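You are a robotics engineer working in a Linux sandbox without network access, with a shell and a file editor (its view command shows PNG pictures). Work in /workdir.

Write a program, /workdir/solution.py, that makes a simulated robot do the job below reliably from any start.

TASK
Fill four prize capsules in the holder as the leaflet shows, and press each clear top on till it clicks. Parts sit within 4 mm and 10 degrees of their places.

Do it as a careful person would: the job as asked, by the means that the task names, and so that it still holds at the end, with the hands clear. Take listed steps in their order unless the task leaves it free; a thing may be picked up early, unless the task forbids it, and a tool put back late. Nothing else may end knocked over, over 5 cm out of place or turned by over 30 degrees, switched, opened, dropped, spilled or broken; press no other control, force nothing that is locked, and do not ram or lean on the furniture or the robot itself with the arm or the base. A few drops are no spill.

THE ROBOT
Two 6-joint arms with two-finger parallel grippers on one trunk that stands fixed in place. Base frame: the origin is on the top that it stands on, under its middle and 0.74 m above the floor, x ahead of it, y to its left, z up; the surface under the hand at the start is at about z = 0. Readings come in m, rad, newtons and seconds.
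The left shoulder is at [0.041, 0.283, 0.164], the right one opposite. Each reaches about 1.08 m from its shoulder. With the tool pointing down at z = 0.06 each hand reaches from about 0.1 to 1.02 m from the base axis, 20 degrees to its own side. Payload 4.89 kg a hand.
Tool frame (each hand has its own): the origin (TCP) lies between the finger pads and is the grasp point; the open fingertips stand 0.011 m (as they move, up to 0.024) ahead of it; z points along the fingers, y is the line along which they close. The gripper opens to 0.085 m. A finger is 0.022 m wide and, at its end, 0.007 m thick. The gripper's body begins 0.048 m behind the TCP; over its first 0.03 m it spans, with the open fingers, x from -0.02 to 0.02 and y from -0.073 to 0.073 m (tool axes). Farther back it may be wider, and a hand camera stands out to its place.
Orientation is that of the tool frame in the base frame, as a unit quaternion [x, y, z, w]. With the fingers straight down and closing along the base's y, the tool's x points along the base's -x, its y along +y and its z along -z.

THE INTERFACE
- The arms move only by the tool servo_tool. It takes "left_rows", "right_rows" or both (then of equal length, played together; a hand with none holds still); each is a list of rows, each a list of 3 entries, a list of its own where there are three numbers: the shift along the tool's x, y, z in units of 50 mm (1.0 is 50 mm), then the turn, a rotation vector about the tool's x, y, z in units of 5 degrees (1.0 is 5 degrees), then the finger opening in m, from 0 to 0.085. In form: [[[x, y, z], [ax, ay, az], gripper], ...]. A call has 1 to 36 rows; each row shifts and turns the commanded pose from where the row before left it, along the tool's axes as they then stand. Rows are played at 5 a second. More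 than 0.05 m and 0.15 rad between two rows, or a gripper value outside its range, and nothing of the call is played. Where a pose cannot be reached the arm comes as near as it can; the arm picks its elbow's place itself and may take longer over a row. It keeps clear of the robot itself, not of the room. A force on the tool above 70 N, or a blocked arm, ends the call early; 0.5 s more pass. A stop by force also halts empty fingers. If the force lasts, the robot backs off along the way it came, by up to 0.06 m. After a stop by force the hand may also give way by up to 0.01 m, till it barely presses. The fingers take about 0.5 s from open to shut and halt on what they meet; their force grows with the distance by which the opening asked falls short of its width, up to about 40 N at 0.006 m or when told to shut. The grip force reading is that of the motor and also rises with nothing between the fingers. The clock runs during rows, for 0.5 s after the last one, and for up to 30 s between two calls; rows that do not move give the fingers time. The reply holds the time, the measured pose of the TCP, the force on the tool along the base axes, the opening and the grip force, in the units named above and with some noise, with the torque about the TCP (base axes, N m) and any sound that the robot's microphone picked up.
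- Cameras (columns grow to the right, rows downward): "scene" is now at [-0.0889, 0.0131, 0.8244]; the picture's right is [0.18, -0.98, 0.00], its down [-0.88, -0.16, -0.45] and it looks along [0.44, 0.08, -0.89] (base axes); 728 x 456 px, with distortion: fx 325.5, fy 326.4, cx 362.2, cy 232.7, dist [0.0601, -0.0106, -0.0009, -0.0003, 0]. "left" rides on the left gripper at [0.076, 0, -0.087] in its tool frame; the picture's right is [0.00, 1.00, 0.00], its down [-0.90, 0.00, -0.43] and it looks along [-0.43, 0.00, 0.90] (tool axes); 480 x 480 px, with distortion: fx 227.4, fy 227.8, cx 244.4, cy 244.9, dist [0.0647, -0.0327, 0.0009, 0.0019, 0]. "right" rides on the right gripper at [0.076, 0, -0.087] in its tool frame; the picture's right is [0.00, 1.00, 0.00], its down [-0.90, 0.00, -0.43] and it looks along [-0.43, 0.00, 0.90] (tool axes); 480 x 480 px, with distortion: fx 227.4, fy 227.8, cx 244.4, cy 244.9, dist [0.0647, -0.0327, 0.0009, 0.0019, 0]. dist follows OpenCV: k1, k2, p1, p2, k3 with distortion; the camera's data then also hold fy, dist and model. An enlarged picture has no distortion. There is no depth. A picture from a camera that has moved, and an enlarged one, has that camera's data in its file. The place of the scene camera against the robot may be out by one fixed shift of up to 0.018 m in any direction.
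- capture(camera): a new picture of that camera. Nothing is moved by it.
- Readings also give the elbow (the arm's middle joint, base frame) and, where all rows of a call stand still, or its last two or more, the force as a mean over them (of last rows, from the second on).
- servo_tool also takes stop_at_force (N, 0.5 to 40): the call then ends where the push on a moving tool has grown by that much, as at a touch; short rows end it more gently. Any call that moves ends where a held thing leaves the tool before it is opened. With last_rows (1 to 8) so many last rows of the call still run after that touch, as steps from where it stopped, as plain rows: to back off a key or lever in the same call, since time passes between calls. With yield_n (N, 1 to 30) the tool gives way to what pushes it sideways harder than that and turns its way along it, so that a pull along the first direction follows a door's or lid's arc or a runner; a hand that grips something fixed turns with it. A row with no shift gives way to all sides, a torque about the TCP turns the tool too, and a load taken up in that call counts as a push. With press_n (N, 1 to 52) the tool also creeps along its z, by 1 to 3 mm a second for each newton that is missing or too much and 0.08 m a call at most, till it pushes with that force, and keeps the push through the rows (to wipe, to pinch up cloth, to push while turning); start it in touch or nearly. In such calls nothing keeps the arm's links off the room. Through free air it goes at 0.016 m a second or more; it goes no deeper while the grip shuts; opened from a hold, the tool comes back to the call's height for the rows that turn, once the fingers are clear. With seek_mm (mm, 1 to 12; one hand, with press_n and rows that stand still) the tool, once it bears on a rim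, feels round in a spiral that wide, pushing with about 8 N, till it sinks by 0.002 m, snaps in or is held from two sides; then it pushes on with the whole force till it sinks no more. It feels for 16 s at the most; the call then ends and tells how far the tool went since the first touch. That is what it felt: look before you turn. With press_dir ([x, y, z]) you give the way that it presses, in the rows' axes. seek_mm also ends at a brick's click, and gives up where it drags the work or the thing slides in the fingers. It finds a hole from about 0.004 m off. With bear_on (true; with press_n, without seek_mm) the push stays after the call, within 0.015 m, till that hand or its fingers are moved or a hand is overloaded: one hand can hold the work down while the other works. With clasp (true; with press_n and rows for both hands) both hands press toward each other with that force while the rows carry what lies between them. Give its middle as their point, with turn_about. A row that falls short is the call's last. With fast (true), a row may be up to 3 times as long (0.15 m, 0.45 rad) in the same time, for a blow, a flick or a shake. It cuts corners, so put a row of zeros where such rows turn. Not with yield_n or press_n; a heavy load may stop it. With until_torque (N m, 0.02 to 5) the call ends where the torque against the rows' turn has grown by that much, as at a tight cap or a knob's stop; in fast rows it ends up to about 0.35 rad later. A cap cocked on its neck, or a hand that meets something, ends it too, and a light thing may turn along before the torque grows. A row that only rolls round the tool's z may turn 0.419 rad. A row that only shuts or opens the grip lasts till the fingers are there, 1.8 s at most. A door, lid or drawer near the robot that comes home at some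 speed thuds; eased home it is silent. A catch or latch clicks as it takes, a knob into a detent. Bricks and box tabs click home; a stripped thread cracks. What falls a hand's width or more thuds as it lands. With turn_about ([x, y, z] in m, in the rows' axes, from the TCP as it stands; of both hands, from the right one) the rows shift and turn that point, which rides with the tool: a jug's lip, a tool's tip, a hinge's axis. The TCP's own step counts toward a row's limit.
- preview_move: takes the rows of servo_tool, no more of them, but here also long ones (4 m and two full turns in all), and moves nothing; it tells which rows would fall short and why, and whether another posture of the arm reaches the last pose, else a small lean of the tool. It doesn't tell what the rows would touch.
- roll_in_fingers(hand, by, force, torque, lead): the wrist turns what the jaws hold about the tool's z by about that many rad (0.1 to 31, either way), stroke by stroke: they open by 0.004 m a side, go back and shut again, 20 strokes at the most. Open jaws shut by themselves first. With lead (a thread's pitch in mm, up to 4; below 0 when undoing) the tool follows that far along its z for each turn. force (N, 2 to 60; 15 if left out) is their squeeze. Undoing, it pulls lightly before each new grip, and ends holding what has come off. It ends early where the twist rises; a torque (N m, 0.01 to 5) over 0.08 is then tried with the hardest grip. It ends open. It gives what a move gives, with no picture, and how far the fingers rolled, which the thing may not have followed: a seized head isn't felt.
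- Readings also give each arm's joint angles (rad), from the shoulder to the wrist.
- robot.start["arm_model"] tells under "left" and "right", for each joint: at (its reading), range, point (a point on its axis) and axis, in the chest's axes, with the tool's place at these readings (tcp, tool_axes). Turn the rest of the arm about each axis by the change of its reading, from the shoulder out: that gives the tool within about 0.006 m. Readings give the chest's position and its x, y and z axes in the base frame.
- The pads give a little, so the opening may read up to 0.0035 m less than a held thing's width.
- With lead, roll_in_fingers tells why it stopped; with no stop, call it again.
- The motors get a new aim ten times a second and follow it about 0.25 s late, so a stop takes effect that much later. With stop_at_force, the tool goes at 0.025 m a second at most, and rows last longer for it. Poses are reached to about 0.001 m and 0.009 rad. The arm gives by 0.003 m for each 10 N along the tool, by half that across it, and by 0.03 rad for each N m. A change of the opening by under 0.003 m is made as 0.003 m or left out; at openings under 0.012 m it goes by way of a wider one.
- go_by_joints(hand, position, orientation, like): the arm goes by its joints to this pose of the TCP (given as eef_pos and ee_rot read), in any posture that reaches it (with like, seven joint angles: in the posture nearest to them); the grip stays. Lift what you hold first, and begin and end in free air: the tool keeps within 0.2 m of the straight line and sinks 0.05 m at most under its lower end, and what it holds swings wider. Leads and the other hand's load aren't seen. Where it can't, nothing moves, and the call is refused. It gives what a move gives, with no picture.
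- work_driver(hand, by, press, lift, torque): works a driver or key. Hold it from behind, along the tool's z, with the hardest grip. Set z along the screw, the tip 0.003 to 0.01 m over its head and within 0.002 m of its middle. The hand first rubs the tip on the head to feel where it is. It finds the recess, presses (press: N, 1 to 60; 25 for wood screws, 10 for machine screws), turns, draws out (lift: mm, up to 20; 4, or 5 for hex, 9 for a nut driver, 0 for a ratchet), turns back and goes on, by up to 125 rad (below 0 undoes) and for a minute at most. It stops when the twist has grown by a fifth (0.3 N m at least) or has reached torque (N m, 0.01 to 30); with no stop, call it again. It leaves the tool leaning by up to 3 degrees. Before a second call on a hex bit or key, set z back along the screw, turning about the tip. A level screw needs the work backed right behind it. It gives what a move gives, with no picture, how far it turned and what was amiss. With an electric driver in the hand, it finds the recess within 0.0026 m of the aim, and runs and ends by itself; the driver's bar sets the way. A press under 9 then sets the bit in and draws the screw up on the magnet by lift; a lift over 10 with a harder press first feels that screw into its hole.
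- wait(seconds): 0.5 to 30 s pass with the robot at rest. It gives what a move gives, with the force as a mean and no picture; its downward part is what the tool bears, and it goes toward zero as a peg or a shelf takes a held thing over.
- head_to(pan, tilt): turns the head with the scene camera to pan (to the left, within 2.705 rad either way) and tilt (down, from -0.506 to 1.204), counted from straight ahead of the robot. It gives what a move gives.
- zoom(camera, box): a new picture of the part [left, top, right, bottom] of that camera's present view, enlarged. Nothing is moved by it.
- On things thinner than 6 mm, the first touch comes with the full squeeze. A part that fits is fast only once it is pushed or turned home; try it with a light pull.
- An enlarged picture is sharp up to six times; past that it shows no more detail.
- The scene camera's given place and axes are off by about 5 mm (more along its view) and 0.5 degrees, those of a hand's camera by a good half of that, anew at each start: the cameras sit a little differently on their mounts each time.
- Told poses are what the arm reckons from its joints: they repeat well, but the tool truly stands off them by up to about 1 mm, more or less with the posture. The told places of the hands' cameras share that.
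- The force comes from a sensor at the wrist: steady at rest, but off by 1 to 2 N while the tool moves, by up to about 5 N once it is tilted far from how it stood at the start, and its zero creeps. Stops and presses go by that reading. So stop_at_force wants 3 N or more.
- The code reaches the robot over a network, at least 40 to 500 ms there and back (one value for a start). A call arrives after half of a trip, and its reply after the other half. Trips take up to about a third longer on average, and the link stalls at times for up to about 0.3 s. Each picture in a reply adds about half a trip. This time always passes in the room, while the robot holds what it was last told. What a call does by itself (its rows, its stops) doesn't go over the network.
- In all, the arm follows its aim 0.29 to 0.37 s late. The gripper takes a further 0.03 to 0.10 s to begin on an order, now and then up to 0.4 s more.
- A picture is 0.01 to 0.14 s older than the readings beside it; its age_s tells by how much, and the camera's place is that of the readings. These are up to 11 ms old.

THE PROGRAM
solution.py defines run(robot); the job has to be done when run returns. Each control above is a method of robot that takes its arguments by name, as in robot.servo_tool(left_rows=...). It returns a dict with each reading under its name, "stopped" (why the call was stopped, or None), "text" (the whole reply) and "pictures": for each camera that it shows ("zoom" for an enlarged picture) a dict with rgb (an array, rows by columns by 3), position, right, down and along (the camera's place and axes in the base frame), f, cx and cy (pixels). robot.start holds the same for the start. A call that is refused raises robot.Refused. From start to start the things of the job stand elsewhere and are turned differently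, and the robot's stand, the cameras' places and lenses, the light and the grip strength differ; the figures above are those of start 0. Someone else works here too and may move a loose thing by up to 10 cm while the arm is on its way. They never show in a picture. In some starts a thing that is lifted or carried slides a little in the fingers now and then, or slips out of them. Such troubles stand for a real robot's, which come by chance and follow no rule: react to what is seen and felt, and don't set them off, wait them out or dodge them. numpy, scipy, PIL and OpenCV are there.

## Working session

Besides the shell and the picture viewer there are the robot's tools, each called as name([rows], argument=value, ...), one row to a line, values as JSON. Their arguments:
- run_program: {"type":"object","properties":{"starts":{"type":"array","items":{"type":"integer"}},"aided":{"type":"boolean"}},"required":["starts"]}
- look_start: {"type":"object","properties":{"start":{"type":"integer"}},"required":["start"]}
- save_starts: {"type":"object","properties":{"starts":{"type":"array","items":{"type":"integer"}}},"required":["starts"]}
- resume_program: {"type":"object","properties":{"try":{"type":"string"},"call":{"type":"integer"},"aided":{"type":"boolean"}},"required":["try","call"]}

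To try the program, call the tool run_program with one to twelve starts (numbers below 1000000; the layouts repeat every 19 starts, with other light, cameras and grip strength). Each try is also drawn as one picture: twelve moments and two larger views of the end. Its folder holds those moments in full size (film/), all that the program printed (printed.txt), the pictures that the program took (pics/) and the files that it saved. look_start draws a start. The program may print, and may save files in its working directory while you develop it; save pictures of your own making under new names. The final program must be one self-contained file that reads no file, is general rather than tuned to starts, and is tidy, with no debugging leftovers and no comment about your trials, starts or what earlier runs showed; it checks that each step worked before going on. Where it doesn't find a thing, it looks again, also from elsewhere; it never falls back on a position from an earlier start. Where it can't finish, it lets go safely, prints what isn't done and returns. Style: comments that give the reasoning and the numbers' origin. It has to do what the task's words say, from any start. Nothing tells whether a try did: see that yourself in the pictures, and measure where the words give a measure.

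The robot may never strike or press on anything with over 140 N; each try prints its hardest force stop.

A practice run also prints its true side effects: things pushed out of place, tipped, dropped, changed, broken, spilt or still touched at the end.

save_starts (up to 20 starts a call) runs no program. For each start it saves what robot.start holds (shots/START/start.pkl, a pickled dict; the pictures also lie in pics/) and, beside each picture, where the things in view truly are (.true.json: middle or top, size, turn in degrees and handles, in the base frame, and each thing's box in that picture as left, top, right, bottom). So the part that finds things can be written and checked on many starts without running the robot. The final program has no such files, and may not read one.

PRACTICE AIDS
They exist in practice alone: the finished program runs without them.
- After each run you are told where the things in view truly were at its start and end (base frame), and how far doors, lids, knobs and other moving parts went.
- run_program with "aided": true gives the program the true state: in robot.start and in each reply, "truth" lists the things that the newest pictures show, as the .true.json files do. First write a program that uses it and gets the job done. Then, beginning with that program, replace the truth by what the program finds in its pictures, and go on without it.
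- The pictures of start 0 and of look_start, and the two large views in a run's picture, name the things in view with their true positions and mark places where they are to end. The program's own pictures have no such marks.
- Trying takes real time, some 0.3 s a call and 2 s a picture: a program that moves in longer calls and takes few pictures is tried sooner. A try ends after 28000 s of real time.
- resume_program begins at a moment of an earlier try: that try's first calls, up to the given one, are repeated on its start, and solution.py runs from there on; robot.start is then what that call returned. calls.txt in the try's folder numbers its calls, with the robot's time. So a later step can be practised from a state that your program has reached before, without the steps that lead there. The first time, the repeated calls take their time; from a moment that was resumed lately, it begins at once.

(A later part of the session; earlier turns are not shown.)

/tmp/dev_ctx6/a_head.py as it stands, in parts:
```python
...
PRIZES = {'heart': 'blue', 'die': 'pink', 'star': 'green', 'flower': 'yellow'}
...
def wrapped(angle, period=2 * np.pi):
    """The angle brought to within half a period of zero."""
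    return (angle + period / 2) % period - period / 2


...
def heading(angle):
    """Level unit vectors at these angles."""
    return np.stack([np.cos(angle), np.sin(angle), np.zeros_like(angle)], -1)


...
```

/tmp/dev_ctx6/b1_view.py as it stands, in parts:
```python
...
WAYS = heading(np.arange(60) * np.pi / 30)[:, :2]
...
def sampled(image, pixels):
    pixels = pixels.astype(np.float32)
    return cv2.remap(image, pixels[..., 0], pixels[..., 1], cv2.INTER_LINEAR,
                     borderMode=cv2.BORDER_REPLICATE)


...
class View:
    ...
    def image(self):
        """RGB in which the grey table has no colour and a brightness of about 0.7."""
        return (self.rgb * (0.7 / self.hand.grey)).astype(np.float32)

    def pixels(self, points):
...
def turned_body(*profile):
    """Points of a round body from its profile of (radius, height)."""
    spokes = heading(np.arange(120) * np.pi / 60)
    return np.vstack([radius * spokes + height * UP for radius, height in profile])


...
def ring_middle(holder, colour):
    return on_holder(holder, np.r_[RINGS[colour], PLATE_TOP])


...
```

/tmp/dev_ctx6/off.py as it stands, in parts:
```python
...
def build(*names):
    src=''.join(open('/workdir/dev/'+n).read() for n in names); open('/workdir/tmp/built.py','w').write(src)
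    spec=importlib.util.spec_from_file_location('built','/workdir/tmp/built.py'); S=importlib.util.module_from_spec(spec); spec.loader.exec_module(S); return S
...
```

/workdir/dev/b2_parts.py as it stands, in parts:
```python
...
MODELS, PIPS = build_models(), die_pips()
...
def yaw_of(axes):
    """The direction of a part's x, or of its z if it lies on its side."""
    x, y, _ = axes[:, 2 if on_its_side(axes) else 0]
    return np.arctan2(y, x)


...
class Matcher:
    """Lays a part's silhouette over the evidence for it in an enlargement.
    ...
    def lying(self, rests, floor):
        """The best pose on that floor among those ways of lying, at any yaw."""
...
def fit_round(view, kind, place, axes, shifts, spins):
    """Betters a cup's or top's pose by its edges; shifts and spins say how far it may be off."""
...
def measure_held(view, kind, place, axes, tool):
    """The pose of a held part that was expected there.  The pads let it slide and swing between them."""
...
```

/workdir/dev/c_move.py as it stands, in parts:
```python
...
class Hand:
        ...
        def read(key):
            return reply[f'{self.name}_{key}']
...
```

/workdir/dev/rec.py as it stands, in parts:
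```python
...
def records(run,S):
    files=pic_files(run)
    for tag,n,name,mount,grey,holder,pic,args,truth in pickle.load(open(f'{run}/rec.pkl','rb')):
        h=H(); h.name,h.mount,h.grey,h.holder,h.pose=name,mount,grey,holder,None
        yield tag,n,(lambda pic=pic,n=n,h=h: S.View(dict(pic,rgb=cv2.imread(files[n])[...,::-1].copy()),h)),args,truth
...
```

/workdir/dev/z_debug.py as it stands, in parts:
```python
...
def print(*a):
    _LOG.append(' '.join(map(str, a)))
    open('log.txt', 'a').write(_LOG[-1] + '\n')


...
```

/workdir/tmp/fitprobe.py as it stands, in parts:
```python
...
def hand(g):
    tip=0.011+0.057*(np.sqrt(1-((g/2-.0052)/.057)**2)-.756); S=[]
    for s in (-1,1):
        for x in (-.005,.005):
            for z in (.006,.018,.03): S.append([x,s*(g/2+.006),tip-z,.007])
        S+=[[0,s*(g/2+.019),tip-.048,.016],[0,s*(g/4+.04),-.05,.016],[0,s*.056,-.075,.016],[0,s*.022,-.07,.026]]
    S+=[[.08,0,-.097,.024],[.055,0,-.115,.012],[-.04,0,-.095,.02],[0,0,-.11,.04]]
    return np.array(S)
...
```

```bash
cd /workdir; awk '/^\[(41[0-9]|4[2-9][0-9]|5[0-5][0-9]) /||/^Try/' runs/048_start103/log.txt | cut -c1-170 | head -30; echo; awk '/^\[(4[2-9][0-9]) /' runs/048_start104/log.txt | cut -c1-170 | head -14; echo; grep -E "lie die|nudge" runs/048_start103/log.txt | cut -c1-150; grep -n "press_n" runs/048_start103/log.txt | cut -c1-150
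```

```text
[413 681s]  held top q 0.88 moved [-0.1, -1.2, -0.5] err [0.6, 0.7, 0.1] tilt 0/0 | exp err [-0.5, 0.1, -0.4] tilt 0/0 gap 0.0504 17.0
[416 684s]  held top q 0.90 moved [0.1, 0.4, 0.2] err [0.1, 0.1, 0.3] tilt 1/0 | exp err [0.4, 0.3, 0.6] tilt 0/0 gap 0.0504 16.9
[419 690s]  put short 0.8 [0.2, -0.8, 0.2] [0.281, -0.092, 0.055, 2.094, 0.0]
[424 696s]  veil True [0.04 0.05 0.11]
[424 696s]  lie star r [0.281, -0.091, 0.019] q 0.39 err [0.5, 0.7, -0.0] yaw -2 tilt 0/0
[429 704s]   servo {'press_n': 15}  [0.2829, -0.091, 0.0806] [-2.6, 0.5, 13.4]
[429 704s]   TEXT heard: snap
[434 716s]  lie top r [0.184, -0.408, 0.013] q 0.71 err [-1.4, -0.3, -0.0] tilt 0/0
Trying again: the right hand cannot look at [ 0.18 -0.41  0.01].
[434 716s] RECOVER [0.216, -0.392, 0.065, -2.793, -0.6] 
[438 725s] note 1 top(0.18,-0.41)1.0 top(0.33,-0.40)1.1
[441 729s]  lie top r [0.329, -0.403, 0.014] q 0.95 err [-0.1, -0.3, 0.0] tilt 0/0
[441 729s] pick top right [0.329, -0.403, 0.023, -1.222, 0.0]
[447 741s]  held top q 0.93 moved [-0.5, 0.5, -0.3] err [0.1, 0.2, 0.1] tilt 0/0 | exp err [-0.5, 0.6, -0.2] tilt 0/0 gap 0.0497 17.8
[450 748s]  held top q 0.57 moved [-1.1, -0.4, -1.5] err [0.2, -2.0, -3.4] tilt 1/2 | exp err [0.3, -0.8, -4.9] tilt 0/2 gap 0.0497 16.7
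[453 754s]  put short 0.2 [0.1, 0.0, -0.1] [0.198, -0.006, 0.053, -1.222, 0.0]
[458 760s]  veil True [0.05 0.13 0.2 ]
[458 760s]  lie die r [0.198, -0.005, 0.021] q 0.29 err [0.1, -0.4, -0.0] yaw -179 tilt 0/0
[463 768s]   servo {'press_n': 15}  [0.1989, -0.0067, 0.0817] [-2.2, -2.6, 16.0]
[464 770s]   servo {'press_n': 30}  [0.1986, -0.0072, 0.0804] [-4.7, -5.9, 29.5]
[464 770s]   TEXT heard: snap
[468 778s]  lie top r [0.184, -0.408, 0.013] q 0.73 err [-1.1, -0.4, -0.0] tilt 0/0
Trying again: the right hand cannot look at [ 0.18 -0.41  0.01].
[468 778s] RECOVER [0.211, -0.397, 0.065, -2.793, -0.6] 
[472 786s] note 1 top(0.18,-0.41)1.0
[498 815s] note 8 top(0.19,-0.40)1.1
[498 815s] rummage top
[501 823s]  lie top l [0.102, -0.133, 0.021] q 0.00 err [-95.8, -124.9, -22.0] tilt 0/0
[501 823s]  veil False [0.59 0.74 0.78]
[540 874s] note 12 top(0.19,-0.41)1.2 top(0.39,0.02)0.4

[420 644s]  held top q 0.93 moved [0.1, 0.9, -0.2] err [-1.2, -0.1, 0.6] tilt 0/0 | exp err [-0.4, 0.1, 0.4] tilt 0/0 gap 0.0501 18.0
[423 648s]  held top q 0.87 moved [0.2, -0.0, -0.3] err [-1.2, -0.8, 0.3] tilt 1/0 | exp err [-1.2, -0.5, -0.0] tilt 0/0 gap 0.0501 17.7
[426 652s]  put short 0.5 [0.4, -0.3, 0.0] [0.283, -0.094, 0.054, 1.745, 0.0]
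[431 658s]  veil True [0.04 0.1  0.14]
[431 658s]  lie star r [0.28, -0.092, 0.019] q 0.57 err [-0.5, -1.4, -0.0] yaw 2 tilt 0/0
[436 666s]   servo {'press_n': 15}  [0.2822, -0.0931, 0.0808] [-3.2, 0.1, 14.2]
[436 666s]   TEXT heard: snap
[441 677s]  lie top r [0.171, -0.353, 0.013] q 0.70 err [-1.4, -2.3, -0.0] tilt 0/0
[441 677s] RECOVER [0.19, -0.325, 0.067, -2.269, -0.6] 
[445 685s] note 1 top(0.17,-0.35)1.0 top(0.29,-0.34)1.0
[448 689s]  lie top r [0.289, -0.342, 0.014] q 0.94 err [-0.6, -0.3, 0.0] tilt 0/0
[448 689s] pick top right [0.289, -0.342, 0.025, -0.524, 0.2]
[454 700s]  held top q 0.85 moved [0.2, -0.5, -0.4] err [-0.7, -0.3, 0.7] tilt 0/0 | exp err [-0.4, 0.1, 0.3] tilt 0/0 gap 0.0504 17.5
[454 700s]  aside 0.2

[217 347s]  nudge [-3.7, 5.0] 5
[227 360s]  nudge [-1.4, 1.8] 1
[242 386s]  lie die l [0.18, 0.118, 0.009] q 0.87 err [0.5, -1.3, 0.0] yaw -0 tilt 0/0
[262 420s]  lie die l [0.198, -0.01, 0.021] q 0.84 err [0.8, -0.4, -0.0] yaw 0 tilt 0/0
[262 420s]  nudge [-1.0, -1.9] -3
[272 433s]  lie die l [0.199, -0.009, 0.021] q 0.87 err [1.0, -0.1, -0.0] yaw -0 tilt 0/0
[323 531s]  nudge [-0.5, 2.2] 1
[458 760s]  lie die r [0.198, -0.005, 0.021] q 0.29 err [0.1, -0.4, -0.0] yaw -179 tilt 0/0
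93:[378 618s]   servo {'press_n': 15}  [0.2838, -0.01, 0.0812] [-1.1, 0.6, 14.8]
94:[379 621s]   servo {'press_n': 30}  [0.2836, -0.0102, 0.0802] [-4.0, 4.2, 30.9]
110:[429 704s]   servo {'press_n': 15}  [0.2829, -0.091, 0.0806] [-2.6, 0.5, 13.4]
123:[463 768s]   servo {'press_n': 15}  [0.1989, -0.0067, 0.0817] [-2.2, -2.6, 16.0]
124:[464 770s]   servo {'press_n': 30}  [0.1986, -0.0072, 0.0804] [-4.7, -5.9, 29.5]
```

```bash
cd /workdir; cat > tmp/t19.py <<'EOF'
import sys,glob,re,collections
d=collections.defaultdict(list)
for pat in sys.argv[1:]:
  for run in sorted(glob.glob(f'/workdir/runs/{pat}_*')):
    try: L=open(run+'/log.txt').read().splitlines()
    except: continue
    for a,b in zip(L,L[1:]):
        m=re.match(r'\[(\d+) \d+s\]  lie (heart|star|flower|die) . \[.*?\] q (\S+) err \[(.*?), (.*?), .*yaw (\S+) tilt (\S+)',b)
        if 'veil True' in a and m:
            k=m.group(2);p={'die':90,'heart':360}.get(k,72);y=(float(m.group(6))+p/2)%p-p/2
            d[k].append((float(m.group(3)),round((float(m.group(4))**2+float(m.group(5))**2)**.5,1),int(y),m.group(7).split('/')[0]))
for k,v in d.items(): print(k,' '.join(f'{q:.2f}:{e}/{y}'+('' if t=='0' else '!') for q,e,y,t in sorted(v)))
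EOF
python3 tmp/t19.py 048 030 031 032; cat tmp/ov.py | head -40; python3 tmp/ov.py 3 048_start103:447,450,458
```

```text
flower 0.06:2.5/25 0.09:1.1/-1 0.09:1.6/6 0.10:1.3/-2 0.11:1.2/-5 0.11:2.3/5 0.12:1.3/1 0.13:1.9/1 0.15:0.6/0 0.16:0.4/-1 0.16:0.6/0 0.18:1.3/-3
star 0.29:0.4/-2 0.39:0.5/0 0.39:0.9/-2 0.46:0.4/-1 0.50:0.9/-1 0.51:0.6/0 0.54:1.0/0 0.57:0.7/1 0.57:1.5/2 0.65:1.2/2 0.67:0.9/0 0.70:2.0/1
die 0.17:17.4/17! 0.23:6.6/6! 0.27:1.4/-1 0.28:1.2/0 0.29:0.4/1 0.29:0.8/0 0.29:5.8/-9! 0.29:7.6/-15! 0.31:0.7/-1 0.31:1.0/0 0.34:0.5/-1 0.42:53.5/2! 0.53:54.5/13!
heart 0.12:4.2/102 0.19:3.0/-129 0.28:0.9/-5 0.31:1.6/0 0.34:0.9/-3 0.35:0.7/-2 0.41:0.6/-1 0.48:1.3/-4 0.60:0.9/-2
# ov.py cols run:n,n ... : picture with the fitted silhouette and the evidence
import sys; sys.path.insert(0,'/workdir/dev')
from off import *; import rec
S=build('a_head.py','b1_view.py','b2_parts.py')
out=[]
for a in sys.argv[2:]:
    run,ns=a.split(':'); ns=set(map(int,ns.split(',')))
    for tag,n,view,args,truth in rec.records('/workdir/runs/'+run,S):
        if n not in ns or tag=='cup': continue
        v=view(); kind=args[0]; r=(S.measure if tag=='lie' else S.measure_held)(v,*args)
        im=np.clip(np.sqrt(v.image().clip(0))*255,0,255).astype(np.uint8)[...,::-1].copy()
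        m=S.painted(v,kind,r.place,r.axes,1.0,0.15)
        ev=(S.evidence(v.image(),kind,v.scale(r.place)).clip(0,1)*255).astype(np.uint8); ev=cv2.cvtColor(ev,cv2.COLOR_GRAY2BGR)
        for th,c in ((0,(0,255,255)),(0.6,(0,255,0))):
            for I in (im,ev): cv2.drawContours(I,cv2.findContours((m>th).astype(np.uint8),cv2.RETR_LIST,cv2.CHAIN_APPROX_NONE)[0],-1,c,1)
        t=np.vstack([cv2.resize(im,(300,300),interpolation=cv2.INTER_AREA),cv2.resize(ev,(300,300),interpolation=cv2.INTER_AREA)])
        cv2.putText(t,f'{n} q{r.quality:.2f} z{r.axes[2,2]:.1f}',(3,14),0,0.5,(0,0,255),1); out.append(t)
c=int(sys.argv[1]); out+=[out[0]*0]*(-len(out)%c)
cv2.imwrite('/workdir/tmp/a.png',np.vstack([np.hstack(out[i:i+c]) for i in range(0,len(out),c)]))
```

View /workdir/tmp/a.png

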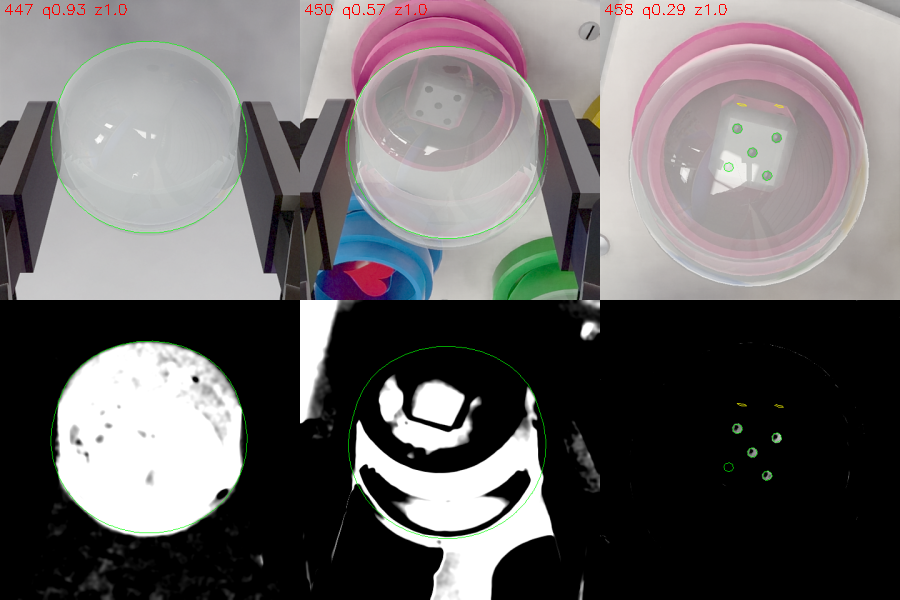

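```bash
cd /workdir/dev; cat a_head.py b1_view.py; cat rec.py off.py
```

```text
"""Fill four prize capsules in their holder, as the leaflet shows, and click the tops on.

The leaflet's steps: each cup on the ring of its own colour; heart into blue, die into
pink; star into green, flower into yellow; a clear top on each.

The hand cameras do all the seeing.  A survey from above finds holder, leaflet and parts,
and the holder's rings then serve to calibrate each camera.  Every part is measured from
close by before it is gripped, again in the fingers, and once more where it has been put.

Lengths are in metres and angles in radians, in the base frame unless said otherwise.
"""
import collections
import contextlib
import itertools

import cv2
import numpy as np
from scipy.optimize import minimize
from scipy.spatial.transform import Rotation

UP = np.array([0.0, 0.0, 1.0])
NONE = np.zeros((0, 3))

# ------------------------------------------------------------------ what is to be built
# Sizes were measured on the parts with the hand cameras and the fingers.

# The holder's frame: x points from the pink and blue rings to the yellow and green ones.
RINGS = {'green': (0.042, -0.042), 'yellow': (0.042, 0.042),
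         'blue': (-0.042, -0.042), 'pink': (-0.042, 0.042)}
PRIZES = {'heart': 'blue', 'die': 'pink', 'star': 'green', 'flower': 'yellow'}
PLATE_HALF, PLATE_TOP = 0.083, 0.008
RING_INSIDE, RING_OUTSIDE, RING_TOP = 0.0162, 0.02875, 0.015
CUP_RADIUS, CUP_HEIGHT, CUP_FLOOR, LIP_INSIDE = 0.025, 0.028, 0.004, 0.01925
TOP_RADIUS, TOP_HEIGHT = 0.0255, 0.027
TOP_SEAT = 0.031                 # height of a top's rim as it lies loose on its cup
LEAFLET_HALF, LEAFLET_BACK, LEAFLET_HEIGHT = 0.21, 0.193, 0.265


class Trouble(Exception):
    """A step did not work; the caller may try it anew."""


class Stuck(Exception):
    """Nothing is left to try."""


def wrapped(angle, period=2 * np.pi):
    """The angle brought to within half a period of zero."""
    return (angle + period / 2) % period - period / 2


def about_z(angle):
    return Rotation.from_rotvec(angle * UP).as_matrix()


def heading(angle):
    """Level unit vectors at these angles."""
    return np.stack([np.cos(angle), np.sin(angle), np.zeros_like(angle)], -1)


def length(vectors):
    return np.sqrt((vectors * vectors).sum(-1))


# ------------------------------------------------------------------ pictures

# Hue in degrees, as (middle, half width), once the camera's colour cast is taken out.
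HUES = {'yellow': (48, 14), 'green': (125, 35), 'blue': (210, 22), 'pink': (333, 13),
        'heart': (357, 13), 'star': (25, 13), 'flower': (277, 25)}
WAYS = heading(np.arange(60) * np.pi / 30)[:, :2]


def ramp(values, low, high):
    return np.clip((values - low) / (high - low), 0, 1)


def blurred(image, sigma):
    return cv2.GaussianBlur(image, (0, 0), sigma)


def sampled(image, pixels):
    pixels = pixels.astype(np.float32)
    return cv2.remap(image, pixels[..., 0], pixels[..., 1], cv2.INTER_LINEAR,
                     borderMode=cv2.BORDER_REPLICATE)


def saturation(image):
    """The 0.08 keeps the grain of nearly black places from counting as colour."""
    return np.ptp(image, axis=2) / (image.max(2) + 0.08)


def likeness(image, colour):
    """From 0 to 1: how well each pixel shows one of the parts' colours."""
    middle, half = HUES[colour]
    off = abs(wrapped(cv2.cvtColor(image, cv2.COLOR_RGB2HSV)[..., 0] - middle, 360))
    return ramp(off, half + 3, half - 3) * ramp(saturation(image), 0.15, 0.35)


class View:
    """A hand camera's picture, with the camera's place corrected for its mount."""

    def __init__(self, picture, hand):
        self.picture, self.rgb = picture, picture['rgb']
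        self.hand, self.pose = hand, hand.pose
        self.told_axes = Rotation.from_matrix(
            np.column_stack([picture[key] for key in ('right', 'down', 'along')])).as_matrix()
        self.use_mount(hand.mount)

    def use_mount(self, mount):
        self.place = self.picture['position'] + self.told_axes @ mount[:3]
        self.axes = self.told_axes @ cv2.Rodrigues(mount[3:])[0]
        return self

    def image(self):
        """RGB in which the grey table has no colour and a brightness of about 0.7."""
        return (self.rgb * (0.7 / self.hand.grey)).astype(np.float32)

    def pixels(self, points):
        lens = self.picture
        local = (points - self.place) @ self.axes
        flat = local[..., :2] / np.maximum(local[..., 2:], 1e-3)
        if 'dist' in lens:
            k1, k2, p1, p2, _ = lens['dist']
            x, y = flat[..., 0], flat[..., 1]
            r2 = np.minimum(x * x + y * y, 2.5)     # the lens model folds back beyond the corners
            flat = flat * (1 + k1 * r2 + k2 * r2 * r2)[..., None] + np.stack(
                [2 * p1 * x * y + p2 * (r2 + 2 * x * x), 2 * p2 * x * y + p1 * (r2 + 2 * y * y)], -1)
        return flat * [lens['f'], lens.get('fy', lens['f'])] + [lens['cx'], lens['cy']]

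    def on_level(self, pixel, height):
        """Where the ray through a pixel of an enlargement meets that height."""
        lens = self.picture
        ray = self.axes @ np.r_[(pixel - [lens['cx'], lens['cy']]) / lens['f'], 1.0]
        return self.place + ray * (height - self.place[2]) / ray[2]

    def scale(self, point):
        """Pixels to the metre at that point."""
        return self.picture['f'] / ((point - self.place) @ self.axes[:, 2])

    def inside(self, pixels, margin=2):
        return ((pixels > margin) & (pixels < np.array(self.rgb.shape[1::-1]) - 1 - margin)).all(-1)


def turned_body(*profile):
    """Points of a round body from its profile of (radius, height)."""
    spokes = heading(np.arange(120) * np.pi / 60)
    return np.vstack([radius * spokes + height * UP for radius, height in profile])


def edges_near(image, sign, pixels, reach):
    """Offsets along WAYS to the strongest edge within reach, and whether there is one.

    With sign 1 the image must grow outward, with -1 fall; with 0 any change counts.
    """
    steps = np.linspace(-reach, reach, 2 * int(max(reach, 3)) + 1)
    strip = sampled(image, pixels[:, None] + steps[:, None] * WAYS[:, None])
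    slope = np.gradient(strip.reshape(len(WAYS), len(steps), -1), steps, axis=1)
    strength = sign * slope[..., 0] if sign else length(slope)
    best = strength.argmax(1)
    inner = best.clip(1, len(steps) - 2)
    before, peak, after = (strength[np.arange(len(WAYS)), inner + k] for k in (-1, 0, 1))
    between = (before - after) / np.minimum(2 * (before - 2 * peak + after), -1e-9)
    within = ((pixels > 2) & (pixels < np.array(image.shape[1::-1]) - 3)).all(1)
    found = within & (best == inner) & (peak > 0.2 * np.percentile(peak, 75))
    return steps[inner] + between.clip(-1, 1) * (steps[1] - steps[0]), found


def fit_outlines(outlines, guess, spread, reaches):
    """Fits values so that convex outlines fall on edges of the pictures.

    An outline is (image, sign, points, project), and project(values, points) gives pixels.
    In each round the outermost points are matched with edges within reach.  The spread says
    how far the guess is trusted.  Returns the values and the share of the outlines that fits.
    """
    values, spread = np.array(guess, float), np.array(spread, float)
    for reach in reaches:
        marks = []
        for image, sign, points, project in outlines:
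            pixels = project(values, points)
            rim = (pixels @ WAYS.T).argmax(0)
            offset, found = edges_near(image, sign, pixels[rim], reach)
            marks.append((project, points[rim][found], WAYS[found],
                          ((pixels[rim] * WAYS).sum(1) + offset)[found]))

        def misses(trial):
            return np.concatenate([(project(trial, points) * ways).sum(1) - edge
                                   for project, points, ways, edge in marks])
        for _ in range(4):
            miss = misses(values)
            slopes = np.column_stack([misses(values + 0.01 * step) - miss for step in np.diag(spread)]) / 0.01
            weighted = slopes.T / (1 + (miss / max(1.0, reach / 5)) ** 2)
            # Neighbouring edges err alike, so some thirty of them count as one against the guess.
            values = values - spread * np.linalg.solve(weighted @ slopes + 30 * np.eye(len(values)),
                                                       weighted @ miss + 30 * (values - guess) / spread)
    return values, (abs(misses(values)) < 1.5).sum() / (len(WAYS) * len(outlines))


# ------------------------------------------------------------------ the holder

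def on_holder(holder, points):
    return points @ about_z(holder[2]).T + [holder[0], holder[1], 0.0]


def ring_middle(holder, colour):
    return on_holder(holder, np.r_[RINGS[colour], PLATE_TOP])


def fit_holder(views, holder):
    """Finds the camera's mount and the holder's place together from several sides.

    A mount error turns with the wrist and the holder does not, which tells the two apart.
    """
    hole = turned_body((RING_INSIDE, PLATE_TOP))
    wall = turned_body((RING_OUTSIDE, PLATE_TOP), (RING_OUTSIDE, RING_TOP))
    outlines = []
    for view in views:
        def project(values, points, view=view):
            return view.use_mount(values[3:]).pixels(on_holder(values, points))
        image = blurred(saturation(view.image()), 0.8)
        for place in RINGS.values():
            outlines += [(image, 1, hole + np.r_[place, 0], project),
                         (image, -1, wall + np.r_[place, 0], project)]
    # The spreads are the mounts' stated errors: about 3 mm and 0.3 degrees.
    values, share = fit_outlines(outlines, np.r_[holder, np.zeros(6)],
                                 [0.02, 0.02, 0.1] + [0.003] * 3 + [0.005] * 3, (24, 12, 5, 3))
    return values[:3], values[3:], share
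"""Helpers to replay the pictures of a run offline."""
import sys,os,glob,re,pickle,numpy as np,cv2
sys.path.insert(0,'/workdir/dev')
def pic_files(run):
    calls=[l.split() for l in open(f'{run}/calls.txt') if l[0].isdigit()]
    ns=[int(c[0]) for c in calls if c[-1]=='zoom']
    fs=glob.glob(f'{run}/pics/*zoom*.png')
    def key(f):
        b=os.path.basename(f); m=re.findall(r'\d+',b); return (int(m[0]),len(b),b)
    fs.sort(key=key)
    ns=ns[len(ns)-len(fs):]
    return dict(zip(ns,fs))
class H: pass
def records(run,S):
    files=pic_files(run)
    for tag,n,name,mount,grey,holder,pic,args,truth in pickle.load(open(f'{run}/rec.pkl','rb')):
        h=H(); h.name,h.mount,h.grey,h.holder,h.pose=name,mount,grey,holder,None
        yield tag,n,(lambda pic=pic,n=n,h=h: S.View(dict(pic,rgb=cv2.imread(files[n])[...,::-1].copy()),h)),args,truth
if __name__=='__main__':
    # rec.py out cols size run:n,n,n run:n,...
    fs=[]
    for a in sys.argv[4:]:
        r,ns=a.split(':'); f=pic_files(glob.glob(f'/workdir/runs/{r}')[0]); fs+=[f[int(n)] for n in ns.split(',')]
    os.system(f'python3 /workdir/tmp/sheet.py {" ".join(sys.argv[1:4])} {" ".join(fs)}')
import sys,os,glob,json,pickle,time,importlib.util,numpy as np,cv2
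sys.path.insert(0,'/workdir/dev')
from tools import load,grid
np.set_printoptions(suppress=True,linewidth=200,precision=4)
def build(*names):
    src=''.join(open('/workdir/dev/'+n).read() for n in names); open('/workdir/tmp/built.py','w').write(src)
    spec=importlib.util.spec_from_file_location('built','/workdir/tmp/built.py'); S=importlib.util.module_from_spec(spec); spec.loader.exec_module(S); return S
class FakeHand:
    def __init__(s,side): s.side=side; s.pose=None; s.mount=np.zeros(6); s.grey=np.full(3,180.)
def survey(S,run):
    V=[]
    for side,n in ((1,'left'),(-1,'right')):
        h=FakeHand(side); vs=[S.View(load(f),h) for f in sorted(glob.glob(f'{run}/pics/*_{n}.png'))[1:5]]
        h.grey=np.median(np.concatenate([v.rgb[:270].reshape(-1,3) for v in vs]),0); V+=vs
    return V
```

```bash
cd /workdir; cat > tmp/t20.py <<'EOF'
import sys; sys.path.insert(0,'/workdir/dev')
from off import *; import rec
S=build('a_head.py','b1_view.py','b2_parts.py')
rng=np.random.default_rng(0)
def multi(view,kind,place,axes,tool,r=0.004):
    slides=tool.T[[0,2]]
    f=lambda p:S.fit_round(view,kind,p,axes,np.vstack([0.003*slides,0.001*tool.T[1]]),0.1*tool.T[1:2])
    s=f(place)
    if s.quality<0.8:
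        s=max([s]+[f(place+r*w@slides) for w in S.WAYS[::10]],key=lambda a:a.quality)
    return s
res=[]
for run in sorted(glob.glob('/workdir/runs/048_*')):
    for tag,n,view,args,truth in rec.records(run,S):
        if tag!='held' or args[0] in S.PRIZES: continue
        kind,place,axes,tool=args; v=view()
        name='top' if kind=='top' else 'cup'
        c=[a for a in truth if name in a['name']]
        if not c: continue
        t=min(c,key=lambda a:np.linalg.norm(np.array(a['centre'])-place)); c=np.array(t['centre']); c[2]=np.mean(t['foot_top_z'])
        if np.linalg.norm(c-place)>0.015: continue
        a=rng.uniform(0,6.3); p2=place+0.005*np.array([np.cos(a),np.sin(a)])@tool.T[[0,2]]
        t0=time.time()
        row=[S.measure_held(v,kind,place,axes,tool),multi(v,kind,place,axes,tool),S.measure_held(v,kind,p2,axes,tool),multi(v,kind,p2,axes,tool)]
        res.append((name,run[-3:],n,[np.linalg.norm(r.place-c)*1e3 for r in row],[r.quality for r in row],np.linalg.norm(place-c)*1e3,time.time()-t0))
for name in ('top','cup'):
    E=np.array([r[3] for r in res if r[0]==name]);Q=np.array([r[4] for r in res if r[0]==name])
    print(name,len(E),'err 50/90/100',np.percentile(E,[50,90,100],axis=0).T.round(1).tolist(),'>2.5:',(E>2.5).sum(0),'q',np.percentile(Q,[0,10,50],axis=0).T.round(2).tolist())
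for r in res:
    if max(r[3])>2.5 or r[5]>2.5: print(r[:3],np.round(r[3],1),np.round(r[4],2),round(r[5],1))
print(np.mean([r[6] for r in res]))
EOF
python3 tmp/t20.py
```

```text
top 87 err 50/90/100 [[1.0, 1.7, 3.9], [1.0, 1.7, 2.1], [1.2, 2.7, 5.8], [1.1, 1.8, 3.3]] >2.5: [1 0 9 1] q [[0.43, 0.72, 0.87], [0.62, 0.73, 0.87], [0.23, 0.51, 0.85], [0.57, 0.69, 0.87]]
cup 93 err 50/90/100 [[1.1, 1.7, 2.4], [1.2, 1.8, 3.0], [1.2, 2.0, 7.8], [1.2, 1.8, 3.1]] >2.5: [0 2 5 3] q [[0.37, 0.66, 0.77], [0.52, 0.69, 0.78], [0.3, 0.64, 0.77], [0.46, 0.69, 0.78]]
('cup', '100', 66) [2.1 3.  2.  3.1] [0.62 0.7  0.63 0.7 ] 1.7
('cup', '100', 82) [1.7 1.4 3.  3. ] [0.63 0.68 0.67 0.67] 1.8
('cup', '100', 173) [2.4 2.4 2.5 2.5] [0.8  0.8  0.81 0.81] 2.3
('top', '100', 373) [2.  2.  4.2 2.1] [0.75 0.75 0.43 0.72] 0.9
('top', '102', 365) [1.4 1.2 3.3 1.3] [0.77 0.8  0.53 0.78] 1.1
('top', '102', 482) [0.9 0.9 5.  0.8] [0.72 0.72 0.43 0.68] 0.4
('top', '103', 450) [3.9 0.6 5.8 0.7] [0.57 0.78 0.37 0.75] 4.9
('cup', '104', 162) [0.6 0.6 7.8 0.6] [0.65 0.69 0.53 0.71] 0.5
('cup', '105', 107) [0.9 0.9 4.2 1. ] [0.84 0.84 0.32 0.84] 0.7
('top', '105', 316) [1. 1. 4. 1.] [0.75 0.75 0.55 0.75] 0.9
('top', '105', 371) [0.5 0.5 3.3 0.6] [0.85 0.85 0.58 0.85] 0.6
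('top', '105', 413) [0.7 0.7 4.1 0.8] [0.83 0.83 0.23 0.85] 0.4
('cup', '106', 107) [0.8 0.7 5.8 0.8] [0.74 0.75 0.3  0.73] 0.4
('top', '106', 355) [1.2 1.2 4.  3.3] [0.73 0.73 0.47 0.57] 0.8
('top', '107', 389) [0.5 0.5 0.5 0.5] [0.9 0.9 0.9 0.9] 2.8
('cup', '110', 122) [1.6 2.5 1.1 1.2] [0.72 0.74 0.7  0.71] 1.3
('top', '110', 432) [0.9 1.1 4.5 1.2] [0.58 0.62 0.32 0.62] 0.5
0.2845874998304579
```

```bash
cd /workdir; cat > tmp/t21.py <<'EOF'
import sys; sys.path.insert(0,'/workdir/dev')
from off import *; import rec, re, copy
S=build('a_head.py','b1_view.py','b2_parts.py')
rng=np.random.default_rng(0)
def unveiled(view,cup):
    points=cup+S.turned_body((0.016,S.CUP_HEIGHT/2),(0.018,S.CUP_HEIGHT/2))
    veil=np.percentile(S.sampled(view.image(),view.pixels(points)[None]).min(2),20)*K
    v=copy.copy(view); v.rgb=((view.image()-veil)/(0.9-veil)*0.9).clip(0)*view.hand.grey/0.7
    return v
for K in (0.0,0.7,0.9):
  res={};ims=[]
  for run in sorted(glob.glob('/workdir/runs/048_*'))+sorted(glob.glob('/workdir/runs/03[012]_*')):
    L=open(run+'/log.txt').read()
    ns=set(map(int,re.findall(r'\[(\d+) \d+s\]  veil True',L)))
    for tag,n,view,args,truth in rec.records(run,S):
        if tag!='lie' or n not in ns or args[0] not in S.PRIZES: continue
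        kind,place,floor=args; v=view()
        c=[a for a in truth if kind.replace('die','dice') in a['name']]
        if not c: continue
        t=c[0]; c=np.array(t['centre']); y=np.radians(t['yaw']+90)
        if kind in('star','flower'): c=c-0.0011*S.heading(np.array(y))
        u=unveiled(v,S.ring_middle(v.hand.holder,S.PRIZES[kind])+0.014*S.UP)
        m=S.Matcher(u,kind,place,True)
        r=m.lying([np.eye(3)],floor)
        res.setdefault(kind,[]).append((r.quality,np.linalg.norm((r.place-c)[:2])*1e3,np.degrees(S.wrapped(S.yaw_of(r.axes)-y,S.MODELS[kind].period))))
        ims.append(np.hstack([cv2.resize((u.image().clip(0,1)*255).astype(np.uint8)[...,::-1],(130,130)),cv2.resize(cv2.cvtColor((m.shown*255).astype(np.uint8),8),(130,130))]))
  print(K)
  for k,v in res.items(): print(' ',k,' '.join(f'{q:.2f}:{e:.1f}/{y:.0f}' for q,e,y in sorted(v)))
ims=ims[:30];cv2.imwrite('tmp/a.png',np.vstack([np.hstack(ims[i:i+5]) for i in range(0,len(ims),5)]))
EOF
python3 tmp/t21.py
```

```text
Traceback (most recent call last):
  File "/workdir/tmp/t21.py", line 13, in <module>
    L=open(run+'/log.txt').read()
      ~~~~^^^^^^^^^^^^^^^^
FileNotFoundError: [Errno 2] No such file or directory: '/workdir/runs/030_start14/log.txt'
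```

View /workdir/tmp/a.png

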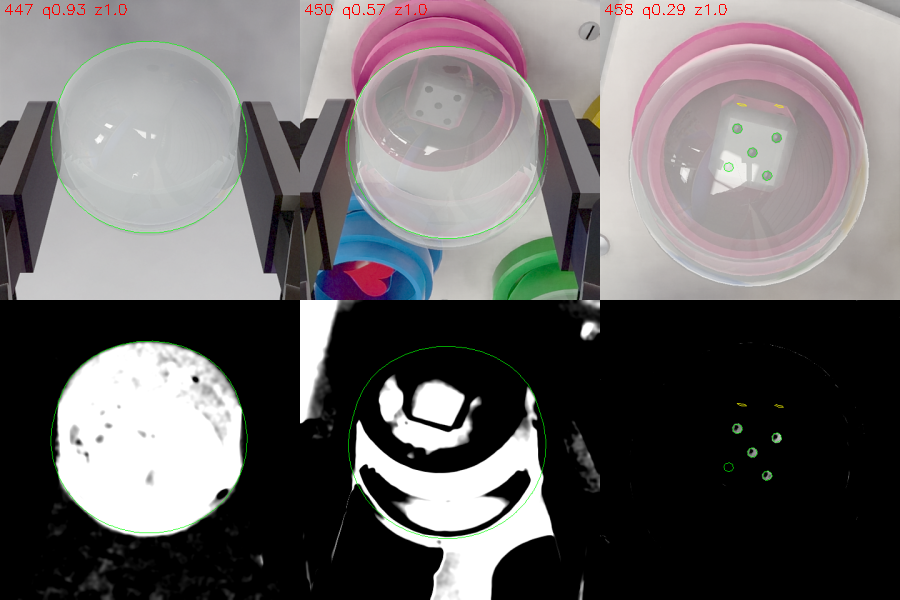

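```bash
cd /workdir; sed -i "s/03\[012\]_/03[12]_/" tmp/t21.py; python3 tmp/t21.py
```

```text
0.0
  flower 0.06:2.5/25 0.09:1.2/-5 0.09:1.5/6 0.10:1.2/-2 0.11:1.2/-5 0.11:2.8/5 0.12:1.3/1 0.13:1.9/1 0.14:0.9/-0 0.16:0.4/-1 0.16:0.6/0 0.18:1.3/-3
  star 0.29:0.4/-2 0.39:0.5/-0 0.39:0.9/-2 0.46:0.4/-1 0.50:0.9/-1 0.51:0.7/-0 0.54:1.0/-0 0.57:1.5/2 0.57:0.7/1 0.65:1.2/2 0.67:1.0/-0 0.70:2.0/1
  die 0.05:1.4/-8 0.16:1.3/-1 0.18:0.8/-1 0.23:0.2/-0 0.23:0.9/-0 0.23:0.5/1 0.27:1.4/-1 0.28:1.2/0 0.29:0.4/1 0.29:0.7/-0 0.31:0.7/-1 0.31:1.0/-0 0.33:0.4/-1
  heart 0.12:4.2/102 0.19:3.1/-129 0.28:0.9/-5 0.31:1.6/0 0.34:0.9/-3 0.35:0.6/-2 0.41:0.6/-1 0.48:1.3/-4 0.60:0.9/-2
0.7
  flower 0.35:0.5/0 0.35:1.6/-0 0.38:0.6/-2 0.40:1.8/-1 0.42:2.3/2 0.44:1.3/2 0.46:1.4/-3 0.46:0.2/-2 0.46:0.4/-1 0.47:0.6/-1 0.47:1.0/0 0.49:0.8/-1
  star 0.68:0.3/-1 0.68:0.6/-0 0.70:0.5/-2 0.72:0.3/-1 0.74:0.8/-2 0.74:1.2/-0 0.74:0.8/0 0.75:1.2/2 0.75:0.4/0 0.79:0.4/-1 0.79:1.5/0 0.81:2.1/0
  die 0.46:0.7/0 0.56:1.3/1 0.59:1.2/-1 0.62:0.9/-1 0.63:0.5/-0 0.63:0.4/0 0.64:0.8/-0 0.68:0.7/-0 0.69:0.3/1 0.70:0.7/0 0.70:0.5/-1 0.79:1.2/-0 0.80:1.0/0
  heart 0.65:0.6/1 0.66:0.6/1 0.73:0.9/-1 0.74:0.4/0 0.74:0.6/1 0.75:1.0/-0 0.78:0.6/1 0.79:1.0/-0 0.80:0.9/-4
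0.9
  flower 0.41:1.5/-0 0.45:1.5/-0 0.49:0.4/1 0.51:1.0/-0 0.51:0.4/0 0.53:0.6/-2 0.54:0.8/1 0.55:0.4/-1 0.55:2.3/2 0.56:1.3/-1 0.58:0.8/-1 0.61:1.3/1
  star 0.74:0.5/0 0.75:0.8/-2 0.75:0.4/-1 0.76:1.2/-1 0.76:0.2/0 0.77:0.8/-0 0.77:1.4/-1 0.78:0.6/-1 0.80:0.5/0 0.83:0.4/-0 0.83:1.5/-0 0.83:2.1/1
  die 0.65:0.7/-0 0.67:1.4/-0 0.68:0.5/-0 0.69:0.8/0 0.70:0.4/0 0.70:0.9/-1 0.72:1.2/-1 0.73:0.8/-0 0.76:0.3/1 0.77:0.4/-0 0.79:1.1/-0 0.82:0.8/0 0.82:1.0/0
  heart 0.77:0.6/-1 0.79:0.7/-1 0.79:1.0/2 0.79:0.6/3 0.80:0.8/1 0.80:1.0/1 0.82:0.4/-1 0.83:1.0/-1 0.84:0.9/-0
```

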